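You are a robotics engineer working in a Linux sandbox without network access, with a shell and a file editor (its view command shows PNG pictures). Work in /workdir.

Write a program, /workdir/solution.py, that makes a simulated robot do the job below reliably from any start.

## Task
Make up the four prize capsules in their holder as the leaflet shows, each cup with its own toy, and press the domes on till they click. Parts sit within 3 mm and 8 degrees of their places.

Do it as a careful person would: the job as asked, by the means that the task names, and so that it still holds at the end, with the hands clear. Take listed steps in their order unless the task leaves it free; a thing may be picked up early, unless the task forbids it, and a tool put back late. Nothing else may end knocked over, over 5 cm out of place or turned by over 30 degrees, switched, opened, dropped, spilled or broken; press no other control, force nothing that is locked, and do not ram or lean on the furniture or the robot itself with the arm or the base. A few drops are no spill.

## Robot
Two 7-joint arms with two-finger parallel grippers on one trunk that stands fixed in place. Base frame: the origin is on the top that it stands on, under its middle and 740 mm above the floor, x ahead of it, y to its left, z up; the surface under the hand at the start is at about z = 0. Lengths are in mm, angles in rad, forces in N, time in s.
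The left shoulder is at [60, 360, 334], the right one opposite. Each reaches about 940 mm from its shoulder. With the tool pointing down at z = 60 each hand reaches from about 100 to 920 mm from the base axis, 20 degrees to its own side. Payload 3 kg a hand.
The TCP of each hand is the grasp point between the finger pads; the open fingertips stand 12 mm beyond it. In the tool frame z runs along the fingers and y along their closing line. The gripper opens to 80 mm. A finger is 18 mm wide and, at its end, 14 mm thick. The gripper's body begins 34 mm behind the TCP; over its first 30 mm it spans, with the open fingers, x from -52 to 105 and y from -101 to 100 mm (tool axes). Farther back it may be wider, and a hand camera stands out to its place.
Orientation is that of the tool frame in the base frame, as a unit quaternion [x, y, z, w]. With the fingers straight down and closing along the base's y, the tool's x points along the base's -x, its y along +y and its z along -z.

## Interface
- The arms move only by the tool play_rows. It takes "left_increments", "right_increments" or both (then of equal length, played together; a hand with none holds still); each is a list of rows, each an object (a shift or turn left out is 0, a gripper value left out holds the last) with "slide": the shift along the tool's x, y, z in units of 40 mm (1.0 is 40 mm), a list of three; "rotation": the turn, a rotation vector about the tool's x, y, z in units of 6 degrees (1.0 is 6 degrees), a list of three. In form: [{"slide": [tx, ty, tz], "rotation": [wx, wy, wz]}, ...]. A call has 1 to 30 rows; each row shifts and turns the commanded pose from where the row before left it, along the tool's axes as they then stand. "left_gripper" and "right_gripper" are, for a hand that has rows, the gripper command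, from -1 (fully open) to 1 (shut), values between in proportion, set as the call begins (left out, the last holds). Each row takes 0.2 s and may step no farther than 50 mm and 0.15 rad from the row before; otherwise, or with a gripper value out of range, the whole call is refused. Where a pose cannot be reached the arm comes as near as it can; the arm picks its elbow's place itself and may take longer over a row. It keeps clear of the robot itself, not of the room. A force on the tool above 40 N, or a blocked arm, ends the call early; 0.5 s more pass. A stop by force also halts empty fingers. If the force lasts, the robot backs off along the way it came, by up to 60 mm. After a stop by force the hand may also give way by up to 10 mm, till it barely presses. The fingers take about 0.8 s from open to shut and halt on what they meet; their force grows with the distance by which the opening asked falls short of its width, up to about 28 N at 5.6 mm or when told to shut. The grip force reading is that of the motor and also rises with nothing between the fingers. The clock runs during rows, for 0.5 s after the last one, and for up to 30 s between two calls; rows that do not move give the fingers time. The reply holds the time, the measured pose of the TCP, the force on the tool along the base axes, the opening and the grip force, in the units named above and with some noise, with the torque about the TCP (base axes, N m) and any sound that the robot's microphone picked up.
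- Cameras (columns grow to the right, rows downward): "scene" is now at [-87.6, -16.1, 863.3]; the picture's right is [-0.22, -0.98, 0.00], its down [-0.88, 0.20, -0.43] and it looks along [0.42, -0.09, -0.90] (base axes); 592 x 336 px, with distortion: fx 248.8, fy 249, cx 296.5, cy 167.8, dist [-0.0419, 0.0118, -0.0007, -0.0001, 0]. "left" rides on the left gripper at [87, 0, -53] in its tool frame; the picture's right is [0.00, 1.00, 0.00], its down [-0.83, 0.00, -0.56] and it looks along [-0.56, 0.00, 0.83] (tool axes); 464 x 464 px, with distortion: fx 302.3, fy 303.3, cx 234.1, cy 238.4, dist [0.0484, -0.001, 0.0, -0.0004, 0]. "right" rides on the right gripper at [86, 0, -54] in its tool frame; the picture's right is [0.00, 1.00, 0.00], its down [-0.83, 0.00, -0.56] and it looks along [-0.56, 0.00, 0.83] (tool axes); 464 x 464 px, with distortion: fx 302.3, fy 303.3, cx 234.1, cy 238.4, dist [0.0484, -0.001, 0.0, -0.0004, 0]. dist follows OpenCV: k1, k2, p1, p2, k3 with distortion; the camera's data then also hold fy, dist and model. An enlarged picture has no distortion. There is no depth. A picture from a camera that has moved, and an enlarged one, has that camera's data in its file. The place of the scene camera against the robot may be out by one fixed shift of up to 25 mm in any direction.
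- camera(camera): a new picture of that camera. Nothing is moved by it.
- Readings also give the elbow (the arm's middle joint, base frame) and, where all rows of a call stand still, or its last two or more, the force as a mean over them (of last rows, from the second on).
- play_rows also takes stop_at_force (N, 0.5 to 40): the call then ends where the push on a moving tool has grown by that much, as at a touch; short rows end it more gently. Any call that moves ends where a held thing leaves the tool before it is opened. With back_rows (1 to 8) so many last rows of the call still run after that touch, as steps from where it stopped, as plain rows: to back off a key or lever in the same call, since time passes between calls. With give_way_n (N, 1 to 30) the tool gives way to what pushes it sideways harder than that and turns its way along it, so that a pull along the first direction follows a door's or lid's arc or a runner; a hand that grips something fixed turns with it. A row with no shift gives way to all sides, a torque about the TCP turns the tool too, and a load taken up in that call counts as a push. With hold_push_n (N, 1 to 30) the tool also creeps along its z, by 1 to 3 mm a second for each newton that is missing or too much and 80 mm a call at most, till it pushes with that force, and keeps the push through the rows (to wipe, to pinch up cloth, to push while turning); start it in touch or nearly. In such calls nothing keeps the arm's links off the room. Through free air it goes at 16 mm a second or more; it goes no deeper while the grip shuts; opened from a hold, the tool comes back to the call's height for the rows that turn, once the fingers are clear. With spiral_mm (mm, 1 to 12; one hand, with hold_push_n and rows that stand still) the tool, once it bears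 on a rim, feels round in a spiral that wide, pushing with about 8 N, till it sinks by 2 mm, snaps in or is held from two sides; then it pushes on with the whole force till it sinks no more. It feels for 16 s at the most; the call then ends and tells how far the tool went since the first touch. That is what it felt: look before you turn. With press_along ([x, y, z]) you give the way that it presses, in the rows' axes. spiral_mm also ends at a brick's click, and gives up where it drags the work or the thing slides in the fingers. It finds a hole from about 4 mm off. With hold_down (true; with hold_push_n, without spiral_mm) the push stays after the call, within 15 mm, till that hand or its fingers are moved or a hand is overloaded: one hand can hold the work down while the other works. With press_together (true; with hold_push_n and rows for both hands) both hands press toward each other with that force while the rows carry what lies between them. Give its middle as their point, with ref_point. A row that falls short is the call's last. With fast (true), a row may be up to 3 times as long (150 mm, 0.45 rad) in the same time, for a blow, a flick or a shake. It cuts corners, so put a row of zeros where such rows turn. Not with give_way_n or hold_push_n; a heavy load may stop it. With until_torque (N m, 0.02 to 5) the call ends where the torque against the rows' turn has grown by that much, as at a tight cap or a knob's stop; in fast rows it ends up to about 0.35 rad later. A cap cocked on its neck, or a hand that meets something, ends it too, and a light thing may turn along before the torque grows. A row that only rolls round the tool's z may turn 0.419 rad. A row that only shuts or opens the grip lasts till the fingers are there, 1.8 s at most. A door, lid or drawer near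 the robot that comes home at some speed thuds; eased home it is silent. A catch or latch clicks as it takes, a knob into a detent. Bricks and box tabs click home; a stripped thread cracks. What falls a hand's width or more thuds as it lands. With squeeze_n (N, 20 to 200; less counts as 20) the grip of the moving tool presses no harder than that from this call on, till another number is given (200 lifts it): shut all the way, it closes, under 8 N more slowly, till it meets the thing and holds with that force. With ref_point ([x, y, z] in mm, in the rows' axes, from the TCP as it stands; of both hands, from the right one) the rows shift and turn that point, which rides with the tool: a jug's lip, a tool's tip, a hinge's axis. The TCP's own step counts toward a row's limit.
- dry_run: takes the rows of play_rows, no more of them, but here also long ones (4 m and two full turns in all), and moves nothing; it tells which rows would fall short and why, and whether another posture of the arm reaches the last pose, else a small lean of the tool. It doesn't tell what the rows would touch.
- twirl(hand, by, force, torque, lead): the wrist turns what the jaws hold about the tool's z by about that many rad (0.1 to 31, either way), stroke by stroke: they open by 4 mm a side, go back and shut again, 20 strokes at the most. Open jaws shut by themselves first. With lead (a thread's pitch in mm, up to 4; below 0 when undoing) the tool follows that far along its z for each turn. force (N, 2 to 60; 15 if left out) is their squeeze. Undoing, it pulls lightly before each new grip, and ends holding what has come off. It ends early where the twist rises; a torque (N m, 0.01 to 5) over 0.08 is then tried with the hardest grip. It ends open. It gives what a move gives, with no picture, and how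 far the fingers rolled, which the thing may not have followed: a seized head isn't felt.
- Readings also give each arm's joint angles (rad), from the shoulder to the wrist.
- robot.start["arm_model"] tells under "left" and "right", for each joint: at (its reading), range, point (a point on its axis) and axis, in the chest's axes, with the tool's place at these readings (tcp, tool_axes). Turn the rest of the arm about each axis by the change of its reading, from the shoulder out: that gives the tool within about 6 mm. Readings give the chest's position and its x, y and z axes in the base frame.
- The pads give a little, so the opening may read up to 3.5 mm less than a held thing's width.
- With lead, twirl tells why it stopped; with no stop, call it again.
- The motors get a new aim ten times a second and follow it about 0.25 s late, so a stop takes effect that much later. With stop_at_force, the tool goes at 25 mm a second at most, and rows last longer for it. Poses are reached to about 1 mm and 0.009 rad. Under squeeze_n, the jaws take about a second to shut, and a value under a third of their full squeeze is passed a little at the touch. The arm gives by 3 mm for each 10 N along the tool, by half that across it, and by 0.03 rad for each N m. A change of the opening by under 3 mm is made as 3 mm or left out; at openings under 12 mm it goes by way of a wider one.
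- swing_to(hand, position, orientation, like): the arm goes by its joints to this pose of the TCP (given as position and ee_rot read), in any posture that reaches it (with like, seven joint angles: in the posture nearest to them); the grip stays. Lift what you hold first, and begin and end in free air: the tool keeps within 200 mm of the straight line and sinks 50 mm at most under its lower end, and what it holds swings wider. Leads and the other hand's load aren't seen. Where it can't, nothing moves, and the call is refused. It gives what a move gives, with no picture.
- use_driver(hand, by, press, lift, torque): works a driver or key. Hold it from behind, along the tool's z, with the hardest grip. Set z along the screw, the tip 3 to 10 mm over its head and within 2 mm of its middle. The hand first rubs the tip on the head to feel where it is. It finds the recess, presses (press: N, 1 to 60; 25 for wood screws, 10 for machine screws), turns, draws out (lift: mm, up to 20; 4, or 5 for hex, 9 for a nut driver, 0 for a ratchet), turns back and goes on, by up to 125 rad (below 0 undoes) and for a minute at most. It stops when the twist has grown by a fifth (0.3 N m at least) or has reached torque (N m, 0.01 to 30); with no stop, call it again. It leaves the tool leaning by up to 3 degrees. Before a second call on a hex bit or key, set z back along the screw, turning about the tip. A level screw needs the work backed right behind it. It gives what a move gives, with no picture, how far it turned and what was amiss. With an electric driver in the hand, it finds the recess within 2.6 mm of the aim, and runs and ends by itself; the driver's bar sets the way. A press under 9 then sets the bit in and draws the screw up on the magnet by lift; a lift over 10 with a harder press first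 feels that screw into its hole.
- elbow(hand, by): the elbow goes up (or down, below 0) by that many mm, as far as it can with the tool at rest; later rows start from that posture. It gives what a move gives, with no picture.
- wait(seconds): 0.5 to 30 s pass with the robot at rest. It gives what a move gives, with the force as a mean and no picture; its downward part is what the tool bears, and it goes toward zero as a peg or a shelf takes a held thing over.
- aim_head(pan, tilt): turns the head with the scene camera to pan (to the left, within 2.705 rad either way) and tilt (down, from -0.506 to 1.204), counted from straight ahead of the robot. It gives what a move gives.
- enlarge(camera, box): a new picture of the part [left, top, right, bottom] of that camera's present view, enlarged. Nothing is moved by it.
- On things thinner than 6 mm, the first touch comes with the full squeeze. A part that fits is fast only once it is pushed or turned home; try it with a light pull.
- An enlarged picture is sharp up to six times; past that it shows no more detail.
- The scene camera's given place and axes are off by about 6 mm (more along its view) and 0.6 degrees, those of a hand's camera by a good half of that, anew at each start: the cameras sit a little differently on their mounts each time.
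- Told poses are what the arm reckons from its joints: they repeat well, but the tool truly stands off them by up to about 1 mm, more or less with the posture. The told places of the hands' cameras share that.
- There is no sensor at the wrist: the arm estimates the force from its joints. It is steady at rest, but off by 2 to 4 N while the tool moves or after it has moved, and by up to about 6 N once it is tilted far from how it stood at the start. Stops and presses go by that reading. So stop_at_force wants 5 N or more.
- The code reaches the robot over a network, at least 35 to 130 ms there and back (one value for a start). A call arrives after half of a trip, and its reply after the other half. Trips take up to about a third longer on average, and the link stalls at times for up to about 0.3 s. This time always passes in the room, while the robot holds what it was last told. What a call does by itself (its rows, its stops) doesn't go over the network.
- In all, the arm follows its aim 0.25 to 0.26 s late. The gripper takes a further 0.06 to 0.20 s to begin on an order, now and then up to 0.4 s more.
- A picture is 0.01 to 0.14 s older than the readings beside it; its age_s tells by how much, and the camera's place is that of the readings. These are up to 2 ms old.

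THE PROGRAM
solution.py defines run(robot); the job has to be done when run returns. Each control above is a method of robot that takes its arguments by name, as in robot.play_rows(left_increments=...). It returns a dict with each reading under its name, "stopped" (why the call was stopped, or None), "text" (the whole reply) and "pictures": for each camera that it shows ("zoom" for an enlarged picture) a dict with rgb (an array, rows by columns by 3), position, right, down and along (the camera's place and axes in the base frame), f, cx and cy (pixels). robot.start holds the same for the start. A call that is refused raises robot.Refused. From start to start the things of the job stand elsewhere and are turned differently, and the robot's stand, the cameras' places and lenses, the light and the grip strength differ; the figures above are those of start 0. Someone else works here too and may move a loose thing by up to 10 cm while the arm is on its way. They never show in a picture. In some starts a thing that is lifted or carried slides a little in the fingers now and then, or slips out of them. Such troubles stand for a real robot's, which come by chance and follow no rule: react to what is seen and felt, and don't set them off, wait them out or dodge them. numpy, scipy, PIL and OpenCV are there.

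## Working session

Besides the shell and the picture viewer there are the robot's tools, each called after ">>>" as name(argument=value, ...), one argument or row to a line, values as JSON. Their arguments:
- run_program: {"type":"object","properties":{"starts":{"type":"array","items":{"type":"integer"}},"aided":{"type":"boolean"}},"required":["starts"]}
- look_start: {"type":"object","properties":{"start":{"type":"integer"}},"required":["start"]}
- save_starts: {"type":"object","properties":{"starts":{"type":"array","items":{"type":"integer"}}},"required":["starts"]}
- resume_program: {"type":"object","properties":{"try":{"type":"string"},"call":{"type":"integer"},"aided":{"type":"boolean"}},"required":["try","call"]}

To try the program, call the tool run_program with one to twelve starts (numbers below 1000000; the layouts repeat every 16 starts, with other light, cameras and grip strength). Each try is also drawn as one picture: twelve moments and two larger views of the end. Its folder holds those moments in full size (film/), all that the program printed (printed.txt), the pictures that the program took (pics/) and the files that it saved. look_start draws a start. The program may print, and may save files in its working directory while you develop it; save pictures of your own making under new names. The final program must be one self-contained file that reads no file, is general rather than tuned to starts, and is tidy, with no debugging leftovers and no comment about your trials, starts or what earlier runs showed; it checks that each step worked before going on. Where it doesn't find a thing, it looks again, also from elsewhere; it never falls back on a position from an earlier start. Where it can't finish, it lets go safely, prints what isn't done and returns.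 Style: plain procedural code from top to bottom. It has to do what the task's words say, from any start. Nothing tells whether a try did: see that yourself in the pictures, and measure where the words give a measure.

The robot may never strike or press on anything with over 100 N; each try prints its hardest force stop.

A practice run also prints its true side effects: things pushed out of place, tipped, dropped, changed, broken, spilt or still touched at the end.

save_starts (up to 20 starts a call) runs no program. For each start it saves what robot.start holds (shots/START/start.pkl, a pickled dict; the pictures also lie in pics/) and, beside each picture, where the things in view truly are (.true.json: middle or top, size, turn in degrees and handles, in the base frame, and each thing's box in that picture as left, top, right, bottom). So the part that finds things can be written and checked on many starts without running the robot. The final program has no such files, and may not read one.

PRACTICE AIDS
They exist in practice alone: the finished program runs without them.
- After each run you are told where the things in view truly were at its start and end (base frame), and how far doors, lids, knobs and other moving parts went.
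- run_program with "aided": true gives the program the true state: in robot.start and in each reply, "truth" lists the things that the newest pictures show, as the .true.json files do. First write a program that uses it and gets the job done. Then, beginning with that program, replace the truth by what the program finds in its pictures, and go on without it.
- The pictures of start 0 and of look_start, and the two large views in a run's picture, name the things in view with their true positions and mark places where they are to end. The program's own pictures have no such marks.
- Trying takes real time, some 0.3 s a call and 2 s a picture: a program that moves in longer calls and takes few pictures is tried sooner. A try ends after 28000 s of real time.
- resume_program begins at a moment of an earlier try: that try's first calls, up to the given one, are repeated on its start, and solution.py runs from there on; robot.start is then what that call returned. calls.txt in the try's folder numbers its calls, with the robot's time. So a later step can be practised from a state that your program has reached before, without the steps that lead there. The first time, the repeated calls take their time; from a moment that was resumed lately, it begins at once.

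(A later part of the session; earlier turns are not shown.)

>>> run_program(
  starts=[18,22,27,28,29,42],
  aided=true,
)

```text
start 18: the program ran to its end; ended at 928 s after 698 calls; force stops 0; side effects: none; picture: runs/051_start18/film.png
truly, at the start (base frame, mm): pink capsule cup middle [413.0, 207.0, 13.0], turned 65.0 degrees; toy doll middle [412.0, -326.0, 16.0], turned -104.0 degrees; blue capsule cup middle [484.0, 336.0, 13.0], turned -51.0 degrees; toy cat middle [473.0, 81.0, 18.0], turned 173.0 degrees; orange capsule cup middle [241.0, 124.0, 13.0], turned -25.0 degrees; toy chick middle [222.0, -39.0, 16.0], turned 14.0 degrees; purple capsule cup middle [283.0, 261.0, 13.0], turned -164.0 degrees; toy frog middle [481.0, 134.0, 15.0], turned 174.0 degrees; clear capsule dome middle [262.0, -409.0, 16.0], turned 126.0 degrees; clear capsule dome middle [175.0, -198.0, 16.0], turned 146.0 degrees; clear capsule dome middle [448.0, -25.0, 16.0], turned -136.0 degrees; clear capsule dome middle [406.0, -538.0, 16.0], turned 43.0 degrees; capsule leaflet middle [632.0, -27.0, 133.0], turned -88.0 degrees
truly, at the end (base frame, mm): 
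Not done: capsule 3 from the left lacks its dome. The dome: dev limit.
Not done: capsule 4 from the left lacks its purple cup, frog, dome. The purple cup: dev limit.

start 22: the program ran to its end; ended at 740 s after 492 calls; force stops 0; side effects: none; picture: runs/051_start22/film.png
truly, at the start (base frame, mm): pink capsule cup middle [377.0, 467.0, 13.0], turned 85.0 degrees; toy doll middle [435.0, 416.0, 16.0], turned 0.0 degrees; blue capsule cup middle [432.0, 145.0, 13.0], turned -102.0 degrees; toy cat middle [226.0, 79.0, 18.0], turned -76.0 degrees; orange capsule cup middle [150.0, 227.0, 13.0], turned 35.0 degrees; toy chick middle [410.0, 349.0, 16.0], turned 172.0 degrees; purple capsule cup middle [246.0, 299.0, 13.0], turned 111.0 degrees; toy frog middle [250.0, -82.0, 15.0], turned 38.0 degrees; clear capsule dome middle [246.0, 192.0, 16.0], turned -79.0 degrees; clear capsule dome middle [157.0, -221.0, 16.0], turned 148.0 degrees; clear capsule dome middle [434.0, -230.0, 16.0], turned -76.0 degrees; clear capsule dome middle [115.0, -72.0, 16.0], turned 58.0 degrees; capsule leaflet middle [638.0, 183.0, 133.0], turned -85.0 degrees
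truly, at the end (base frame, mm): pink capsule cup middle [350.0, 363.0, 16.0], turned 40.0 degrees; toy doll middle [435.0, 416.0, 16.0], turned 0.0 degrees; blue capsule cup middle [341.0, 210.0, 25.0], turned -87.0 degrees; toy cat middle [342.0, 210.0, 34.0], turned -91.0 degrees; orange capsule cup middle [340.0, 131.0, 25.0], turned -24.0 degrees; toy chick middle [339.0, 130.0, 32.0], turned -91.0 degrees; purple capsule cup middle [232.0, 171.0, 23.0], turned -95.0 degrees; toy frog middle [242.0, 170.0, 23.0], turned 12.0 degrees; clear capsule dome middle [188.0, 173.0, 16.0], turned -79.0 degrees; clear capsule dome middle [340.0, 131.0, 50.0], turned -151.0 degrees; clear capsule dome middle [519.0, -24.0, 16.0], turned 46.0 degrees; clear capsule dome middle [341.0, 210.0, 50.0], turned -152.0 degrees; dish cloth middle [551.0, -699.0, 41.0], its own corners [[393.0, -854.0, 41.0], [695.0, -857.0, 42.0], [704.0, -553.0, 41.0], [401.0, -551.0, 41.0]], 100% lying open
Not done: capsule 1 from the left lacks its pink cup, doll, dome. The pink cup: dev limit.
Not done: capsule 4 from the left lacks its frog, dome. The frog: dev limit.

start 27: the program ran to its end; ended at 553 s after 401 calls; force stops 0; side effects: none; picture: runs/051_start27/film.png
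truly, at the start (base frame, mm): pink capsule cup middle [423.0, 281.0, 13.0], turned -76.0 degrees; toy doll middle [333.0, -154.0, 16.0], turned 162.0 degrees; blue capsule cup middle [433.0, 142.0, 13.0], turned -175.0 degrees; toy cat middle [473.0, 37.0, 18.0], turned -103.0 degrees; orange capsule cup middle [44.0, 148.0, 13.0], turned 172.0 degrees; toy chick middle [204.0, 173.0, 16.0], turned -58.0 degrees; purple capsule cup middle [511.0, 379.0, 13.0], turned 102.0 degrees; toy frog middle [450.0, -31.0, 15.0], turned -83.0 degrees; clear capsule dome middle [209.0, 58.0, 16.0], turned -41.0 degrees; clear capsule dome middle [255.0, -274.0, 16.0], turned 118.0 degrees; clear capsule dome middle [404.0, -189.0, 16.0], turned 42.0 degrees; clear capsule dome middle [117.0, -177.0, 16.0], turned 58.0 degrees; capsule leaflet middle [621.0, -46.0, 133.0], turned -95.0 degrees
truly, at the end (base frame, mm): pink capsule cup middle [475.0, 315.0, 13.0], turned -79.0 degrees; toy doll middle [333.0, -154.0, 16.0], turned 162.0 degrees; blue capsule cup middle [341.0, 110.0, 25.0], turned -120.0 degrees; toy cat middle [340.0, 109.0, 34.0], turned -90.0 degrees; orange capsule cup middle [340.0, 31.0, 25.0], turned 165.0 degrees; toy chick middle [340.0, 30.0, 32.0], turned -91.0 degrees; purple capsule cup middle [340.0, -50.0, 25.0], turned 57.0 degrees; toy frog middle [340.0, -50.0, 31.0], turned -91.0 degrees; clear capsule dome middle [341.0, 110.0, 50.0], turned -41.0 degrees; clear capsule dome middle [340.0, -50.0, 50.0], turned 177.0 degrees; clear capsule dome middle [340.0, 31.0, 50.0], turned 87.0 degrees; clear capsule dome middle [117.0, -177.0, 16.0], turned 58.0 degrees; dish cloth middle [551.0, -799.0, 41.0], its own corners [[392.0, -954.0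, 41.0], [695.0, -957.0, 42.0], [703.0, -653.0, 41.0], [401.0, -651.0, 41.0]], 100% lying open
Not done: capsule 1 from the left lacks its pink cup, doll, dome. The pink cup: dev limit.

start 28: the program ran to its end; ended at 944 s after 656 calls; force stops 0; side effects: none; picture: runs/051_start28/film.png
truly, at the start (base frame, mm): pink capsule cup middle [241.0, 226.0, 13.0], turned -121.0 degrees; toy doll middle [253.0, -387.0, 16.0], turned 116.0 degrees; blue capsule cup middle [336.0, 318.0, 13.0], turned 21.0 degrees; toy cat middle [432.0, -223.0, 18.0], turned 48.0 degrees; orange capsule cup middle [435.0, 86.0, 13.0], turned 164.0 degrees; toy chick middle [264.0, -124.0, 16.0], turned -76.0 degrees; purple capsule cup middle [110.0, 47.0, 13.0], turned 175.0 degrees; toy frog middle [185.0, -26.0, 15.0], turned -153.0 degrees; clear capsule dome middle [455.0, -288.0, 16.0], turned 75.0 degrees; clear capsule dome middle [435.0, -114.0, 16.0], turned -67.0 degrees; clear capsule dome middle [160.0, -190.0, 16.0], turned 21.0 degrees; capsule leaflet middle [630.0, -213.0, 133.0], turned -91.0 degrees
truly, at the end (base frame, mm): pink capsule cup middle [340.0, -10.0, 25.0], turned 19.0 degrees; toy doll middle [345.0, -8.0, 32.0], turned 121.0 degrees; blue capsule cup middle [340.0, -90.0, 25.0], turned 59.0 degrees; toy cat middle [432.0, -223.0, 18.0], turned 48.0 degrees; orange capsule cup middle [340.0, -170.0, 25.0], turned 152.0 degrees; toy chick middle [340.0, -170.0, 32.0], turned -89.0 degrees; purple capsule cup middle [341.0, -249.0, 25.0], turned -80.0 degrees; toy frog middle [340.0, -250.0, 31.0], turned -90.0 degrees; clear capsule dome middle [340.0, -170.0, 50.0], turned 91.0 degrees; clear capsule dome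 middle [341.0, -249.0, 50.0], turned -28.0 degrees; clear capsule dome middle [340.0, -10.0, 50.0], turned 128.0 degrees; clear capsule dome middle [200.0, -274.0, 16.0], turned 15.0 degrees
Not done: capsule 1 from the left lacks its dome. The dome: dev limit.
Not done: capsule 2 from the left lacks its blue cup, cat, dome. The blue cup: dev limit.

start 29: the program ran to its end; ended at 722 s after 409 calls; force stops 0; side effects: none; picture: runs/051_start29/film.png
truly, at the start (base frame, mm): pink capsule cup middle [81.0, 93.0, 13.0], turned -43.0 degrees; toy doll middle [318.0, -171.0, 16.0], turned 13.0 degrees; blue capsule cup middle [444.0, 70.0, 13.0], turned -176.0 degrees; toy cat middle [517.0, 377.0, 18.0], turned -159.0 degrees; orange capsule cup middle [433.0, 288.0, 13.0], turned 9.0 degrees; toy chick middle [408.0, 150.0, 16.0], turned -120.0 degrees; purple capsule cup middle [245.0, 430.0, 13.0], turned 5.0 degrees; toy frog middle [234.0, 263.0, 15.0], turned 78.0 degrees; clear capsule dome middle [425.0, -132.0, 16.0], turned -140.0 degrees; clear capsule dome middle [185.0, -147.0, 16.0], turned 89.0 degrees; clear capsule dome middle [153.0, -53.0, 16.0], turned 27.0 degrees; clear capsule dome middle [359.0, -323.0, 16.0], turned -132.0 degrees; capsule leaflet middle [625.0, 97.0, 133.0], turned -83.0 degrees
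truly, at the end (base frame, mm): pink capsule cup middle [340.0, 190.0, 25.0], turned 152.0 degrees; toy doll middle [341.0, 115.0, 28.0], turned -112.0 degrees; blue capsule cup middle [340.0, 111.0, 25.0], turned -145.0 degrees; toy cat middle [352.0, 71.0, 26.0], turned 95.0 degrees; orange capsule cup middle [492.0, 79.0, 13.0], turned 130.0 degrees; toy chick middle [408.0, 150.0, 16.0], turned -120.0 degrees; purple capsule cup middle [340.0, -50.0, 25.0], turned 156.0 degrees; toy frog middle [343.0, 26.0, 27.0], turned -31.0 degrees; clear capsule dome middle [425.0, -132.0, 16.0], turned -140.0 degrees; clear capsule dome middle [185.0, -147.0, 16.0], turned 89.0 degrees; clear capsule dome middle [340.0, 111.0, 50.0], turned 88.0 degrees; clear capsule dome middle [359.0, -323.0, 16.0], turned -132.0 degrees; dish cloth middle [551.0, -799.0, 41.0], its own corners [[393.0, -954.0, 41.0], [696.0, -957.0, 42.0], [704.0, -653.0, 41.0], [401.0, -651.0, 41.0]], 100% lying open
Not done: capsule 1 from the left lacks its doll, dome. The doll: it can't be found.
Not done: capsule 3 from the left lacks its orange cup, chick, dome. The orange cup: it can't be found.
Not done: capsule 4 from the left lacks its frog, dome. The frog: it can't be found.

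start 42: the program ran to its end; ended at 1042 s after 660 calls; force stops 0; side effects: none; picture: runs/051_start42/film.png
truly, at the start (base frame, mm): pink capsule cup middle [257.0, 98.0, 13.0], turned -170.0 degrees; toy doll middle [469.0, -59.0, 16.0], turned -37.0 degrees; blue capsule cup middle [320.0, 425.0, 13.0], turned -54.0 degrees; toy cat middle [456.0, 64.0, 18.0], turned -99.0 degrees; orange capsule cup middle [436.0, 255.0, 13.0], turned 116.0 degrees; toy chick middle [422.0, -129.0, 16.0], turned -62.0 degrees; purple capsule cup middle [189.0, 218.0, 13.0], turned 127.0 degrees; toy frog middle [148.0, 38.0, 15.0], turned -135.0 degrees; clear capsule dome middle [425.0, -420.0, 16.0], turned 149.0 degrees; clear capsule dome middle [173.0, -211.0, 16.0], turned 71.0 degrees; clear capsule dome middle [267.0, -167.0, 16.0], turned -180.0 degrees; clear capsule dome middle [269.0, -301.0, 16.0], turned 69.0 degrees; capsule leaflet middle [623.0, -8.0, 133.0], turned -88.0 degrees; gift box leaflet middle [901.0, 330.0, 133.0], turned 90.0 degrees
truly, at the end (base frame, mm): pink capsule cup middle [339.0, 90.0, 25.0], turned -170.0 degrees; toy doll middle [432.0, -299.0, 16.0], turned 134.0 degrees; blue capsule cup middle [340.0, 10.0, 25.0], turned 81.0 degrees; toy cat middle [340.0, 11.0, 34.0], turned -89.0 degrees; orange capsule cup middle [341.0, -70.0, 25.0], turned 117.0 degrees; toy chick middle [340.0, -70.0, 32.0], turned -91.0 degrees; purple capsule cup middle [273.0, -104.0, 13.0], turned 44.0 degrees; toy frog middle [148.0, 38.0, 15.0], turned -135.0 degrees; clear capsule dome middle [341.0, -69.0, 52.0], turned -106.0 degrees; clear capsule dome middle [244.0, -24.0, 16.0], turned 16.0 degrees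; clear capsule dome middle [311.0, -116.0, 33.0], turned -21.0 degrees; clear capsule dome middle [340.0, 10.0, 50.0], turned 115.0 degrees
Not done: capsule 1 from the left lacks its doll, dome. The doll: dev limit.
Not done: capsule 3 from the left lacks its dome. The dome: dev limit.
Not done: capsule 4 from the left lacks its purple cup, frog, dome. The purple cup: no arm can get to it.
```

```bash
cd /workdir && for r in runs/051*; do echo "# $r"; grep -h "DROP\|NOTE stuck" $r/trace.txt | cut -c1-120; done
```

```text
# runs/051_start18
[78] DROP pink cup 0 [32. 72. 58.] -> [36. 71. 13.] 0
[185] DROP blue cup 1 [23. 59. 60.] -> [28. 50. 37.] 45
[258] DROP orange cup 2 [-37.  92.  61.] -> [-121.  137.   13.] 0
[326] DROP purple cup 3 [-11.  86.  60.] -> None None
[389] NOTE stuck purple cup dev limit
[453] DROP cat 1 [71. 64. 76.] -> None None
[696] DROP dome 0 [ 24. -14.  40.] -> None None
[928] NOTE stuck dome dev limit
# runs/051_start22
[100] DROP pink cup 0 [13. 66. 58.] -> [10. 73. 16.] 11
[172] NOTE stuck pink cup dev limit
[319] DROP chick 2 [20. 63. 80.] -> [115. -17.  16.] 0
[562] NOTE stuck frog dev limit
[683] DROP dome 2 [ 24. -95.  56.] -> [ 179. -154.   16.] 0
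# runs/051_start27
[83] DROP pink cup 0 [38. 41. 58.] -> [134. 125.  13.] 180
[183] NOTE stuck pink cup dev limit
[205] DROP blue cup 1 [26. 10. 58.] -> [ 0. -0. 25.] 0
[267] DROP orange cup 2 [-14.   5.  58.] -> [-0. -0. 25.] 0
# runs/051_start28
[118] DROP blue cup 1 [-1. 60. 59.] -> [ 6. 25. 34.] 0
[228] NOTE stuck blue cup dev limit
[254] DROP orange cup 2 [-0. -0. 60.] -> [ 1.  0. 25.] 0
[472] DROP chick 2 [-4.  2. 76.] -> [-3.  3. 32.] 0
[554] DROP dome 0 [ 23. -26.  36.] -> [ 0. -1. 50.] 1
[797] NOTE stuck dome dev limit
[870] DROP dome 3 [-67.  22.  56.] -> [-140.  -24.   16.] 0
# runs/051_start29
[118] DROP blue cup 1 [11. -5. 60.] -> [ 0. -0. 25.] 0
[149] DROP orange cup 2 [ 8. 21. 60.] -> [-7. -2. 38.] 80
[280] NOTE stuck orange cup it can't be found
[350] DROP doll 0 [ -4. -66.  67.] -> [  6. -80.  28.] 105
[478] NOTE stuck doll it can't be found
[565] DROP frog 3 [-25.  76.  77.] -> [ 3. 76. 27.] 180
[670] NOTE stuck frog it can't be found
# runs/051_start42
[140] DROP orange cup 2 [ 3. 14. 59.] -> [-0. -0. 25.] 0
[178] DROP purple cup 3 [-24.  57.  60.] -> [-63.  46.  13.] 0
[300] NOTE stuck purple cup no arm can get to it
[330] DROP doll 0 [ 37. -43.  66.] -> [ 172. -109.   12.] 105
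[518] NOTE stuck doll dev limit
[571] DROP chick 2 [ 25. -18.  80.] -> [152. -97.  12.] 107
[865] DROP dome 1 [-47. -61.  40.] -> [-96. -34.  16.] 168
[976] DROP dome 2 [  5. -89.  55.] -> [-27. -43.  34.] 166
[1042] NOTE stuck dome dev limit
```

```bash
cd /workdir; awk -F'[][]' '($2>=395 && $2<=565)' runs/051_start22/trace.txt | grep -v "route\|swing\|press\|line up\|under" | cut -c1-150 | head -42; echo; awk -F'[][]' '($2>=178 && $2<=300)' runs/051_start42/trace.txt | grep -v "swing\|press\|line up\|under\|route [0-9]" | cut -c1-150 | head -12;  awk -F'[][]' '($2>=330 && $2<=520)' runs/051_start42/trace.txt | grep -v "swing\|press\|line up\|under\|route [0-9]" | cut -c1-170 | head -40
```

```text
[396] sight frog 0.99 [ 3.  -1.5]
[396] face frog [252.09 -83.62   0.  ] -51.9 True | err [ 2.09 -1.62  0.  ] tilt 0 yaw err 0.1
[404] sight frog 0.8 [-1.5  1.5]
[404] face frog [249.55 -82.01   0.  ] -52.4 True | err [-0.45 -0.01  0.  ] tilt 0 yaw err -0.4
[410] face frog [249.07 -81.26   0.  ] -52.2 True | err [-0.93  0.74  0.  ] tilt 0 yaw err -0.2
[414] gripped 23.2 [ 0.15 -0.19  0.  ]
[422] face frog [340.34  49.97  60.8 ] -180.0 True | err [ 1.34 -0.03 -0.2 ] tilt 0 yaw err 0.0
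[422] held [-0.09  0.17  0.  ] 0.12
[422] over frog [340.34  49.97  60.8 ] -180.0 0 | err [ 1.34 -0.03 -0.2 ] tilt 0 yaw err 0.0
[425] down [ 0.14 -0.29  4.4 ] None 23.2
[431] face frog [340.64  49.97  16.  ] 179.9 False | err [7.64 0.97 0.  ] tilt 0 yaw err -1.1
[431] ===== frog 3 [340.64  49.97  16.  ]
[433] face frog [333.08  49.15  16.  ] -179.9 True | err [0.08 0.15 0.  ] tilt 0 yaw err -0.9
[433] sits frog [-7.36 -0.98 -0.  ] -0.29
[433] SET RIGHT frog -0.29 [7.36 0.98 0.  ] -82.45
[446] nudged 22.8 [-0.14 -0.53 35.3 ] 1.5
[452] ===== frog 3 [333.08  49.15  16.  ]
[455] face frog [325.82  50.01  16.  ] -0.1 True | err [-14.18   0.01   0.  ] tilt 0 yaw err 179.9
[461] face frog [325.82  50.01  16.  ] -0.1 False | err [-14.18   0.01   0.  ] tilt 0 yaw err 179.9
[467] face frog [325.82  50.01  16.  ] -0.1 False | err [-14.18   0.01   0.  ] tilt 0 yaw err 178.9
[470] gripped 40.7 [-0.22 -0.11  0.1 ]
[470] NOTE grip failed frog True 40.7 [-0.22 -0.11  0.1 ]
[481] ===== frog 3 [325.82  50.01  16.  ]
[488] face frog [325.82  50.01  16.  ] -0.1 False | err [-174.18 -531.99 -374.  ] tilt 11 yaw err -25.1
[494] face frog [325.82  50.01  16.  ] -0.1 False | err [-174.18 -531.99 -374.  ] tilt 11 yaw err -25.1
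[498] gripped 0.0 [-0.02 -0.71 -0.4 ]
[498] NOTE grip failed frog True 0.0 [-0.02 -0.71 -0.4 ]
[509] ===== frog 3 [325.82  50.01  16.  ]
[515] face frog [325.82  50.01  16.  ] -0.1 False | err [-14.18  -6.99 -44.  ] tilt 5 yaw err 149.9
[521] face frog [325.82  50.01  16.  ] -0.1 False | err [-20.18   0.01   0.  ] tilt 2 yaw err -97.1
[524] gripped 0.0 [-1.02 -0.31  2.9 ]
[524] NOTE grip failed frog True 0.0 [-1.02 -0.31  2.9 ]
[534] ===== frog 3 [325.82  50.01  16.  ]
[543] face frog [325.82  50.01  16.  ] -0.1 False | err [-21.18  -3.99   0.  ] tilt 0 yaw err -95.1
[549] face frog [325.82  50.01  16.  ] -0.1 False | err [-21.18  -3.99   0.  ] tilt 0 yaw err -95.1
[551] gripped 40.7 [-0.02 -0.21 -0.5 ]
[551] NOTE grip failed frog True 40.7 [-0.02 -0.21 -0.5 ]
[562] ===== frog 3 [325.82  50.01  16.  ]
[562] NOTE stuck frog dev limit
[562] ===== dome 1 [250.  193.5   0. ]

[178] DROP purple cup 3 [-24.  57.  60.] -> [-63.  46.  13.] 0
[178] LOST purple cup [189.3  218.76   0.22] None (None, 0.0, array([ 331.2, -129.2,   71.5])) | err [-87.7  322.76   0.22] tilt 0
[183] ===== purple cup 3 [ 340.32 -149.81   12.  ]
[191] band purple cup [ 340.32 -149.81   12.  ] None 0.28 | err [ 63.32 -45.81  12.  ] tilt 0
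[195] ===== purple cup 3 [ 278.5 -105.     0. ]
[195] NOTE no way [ 278.5 -105.     0. ]
[207] searched [ 159.9 -540. ] 10
[219] searched [159.9 540. ] 10
[226] searched [ 209.9 -170. ] 10
[230] searched [209.9 170. ] 10
[239] searched [ 429.9 -450. ] 10
[248] searched [429.9 450. ] 10
[330] DROP doll 0 [ 37. -43.  66.] -> [ 172. -109.   12.] 105
[330] LOST doll [469.39 -59.     0.  ] -127.9 (None, 0.0, array([351.4,  77.3,  82.5])) | err [-42.61 -40.    10.  ] tilt 105 yaw err 43.1
[334] ===== doll 0 [340.36  90.19  16.  ]
[336] face doll [340.36  90.19  16.  ] None False | err [-171.64  109.19   26.  ] tilt 105
[339] face doll [340.36  90.19  16.  ] None False | err [-171.64  109.19   26.  ] tilt 105
[347] face doll [340.36  90.19  16.  ] None False | err [-171.64  109.19   26.  ] tilt 105
[350] face doll [340.36  90.19  16.  ] None False | err [-171.64  109.19   26.  ] tilt 105
[354] BRING OUT doll right 0 0 154.29 [340.36  90.19  16.  ]
[354] sight doll 0.0 [-18.  87.]
[361] ===== doll 0 [512.5 -19.5   0. ]
[366] sight doll 0.99 [0.  1.5]
[368] sight doll 1.0 [3.  1.5]
[368] face doll [508.92 -19.63   0.  ] None False | err [-3.08 -0.63 10.  ] tilt 105
[371] sight doll 0.98 [3.  1.5]
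[380] BRING OUT doll left 0 0 223.67 [509.12 -20.11   0.  ]
[380] sight doll 0.99 [3.  1.5]
[380] face doll [509.54 -20.63   0.  ] None False | err [-2.46 -1.63 10.  ] tilt 105
[386] face doll [509.54 -20.63   0.  ] None False | err [-2.46 -1.63 10.  ] tilt 105
[390] gripped 0.0 [ 1.06 -0.77  3.9 ]
[390] NOTE grip failed doll True 0.0 [ 1.06 -0.77  3.9 ]
[396] ===== doll 0 [509.54 -20.63   0.  ]
[398] sight doll 1.0 [ 0.  -1.5]
[407] POSE doll [505.99 -22.94   0.  ] None [(0.47, array([ 105., -146.])), (0.56, array([96., 49.])), (0.63, array([96., -2.])), (0.63, array([0., 0.]))] | err [-3.01  0
[423] STOPPED play_rows stopped in row 5 (left hand): the force on the tool changed by as much as was asked; the commanded pose now lies on the row's line, as far along a
[423] NOTE grip failed doll False 47.0 [ 0.05 -1.09  6.9 ]
[428] ===== doll 0 [505.99 -22.94   0.  ]
[432] sight doll 0.98 [3. 0.]
[436] POSE doll [506.38 -24.37   0.  ] None [(0.26, array([ 105., -139.])), (0.3, array([96., 43.])), (0.41, array([-0.,  0.])), (0.41, array([-0.,  0.]))] | err [-2.62 -
[439] BRING OUT doll left 0 0 224.29 [508.1  -22.13   0.  ]
[448] gripped 30.2 [-0.   -0.17  0.  ]
[453] ASIDE [ 441. -199.   80.] [ 0.95  0.72  0.02  1.69 -0.02  0.73  0.2 ] 30.2
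[464] ===== doll 0 [ 440.2 -200.3    0. ]
[466] sight doll 0.99 [ 1.5 -3. ]
[481] POSE doll [ 441.1 -203.1    0. ] None [(0.16, array([ 105., -191.])), (0.28, array([ 105., -191.])), (0.52, array([ 83., -10.])), (1.16, array([-0., -0.]))] | err [
[494] gripped 24.9 [ 0.19  0.22 -0.2 ]
[502] refused it found no way there; nothing moved
[502] refused it found no way there; nothing moved
[508] ASIDE [ 440.4 -300.2   86.3] [ 0.6   1.22  0.92  1.44 -2.09  1.46 -0.99] 24.9
[518] ===== doll 0 [ 440.4 -299.7    0. ]
[518] NOTE stuck doll dev limit
```

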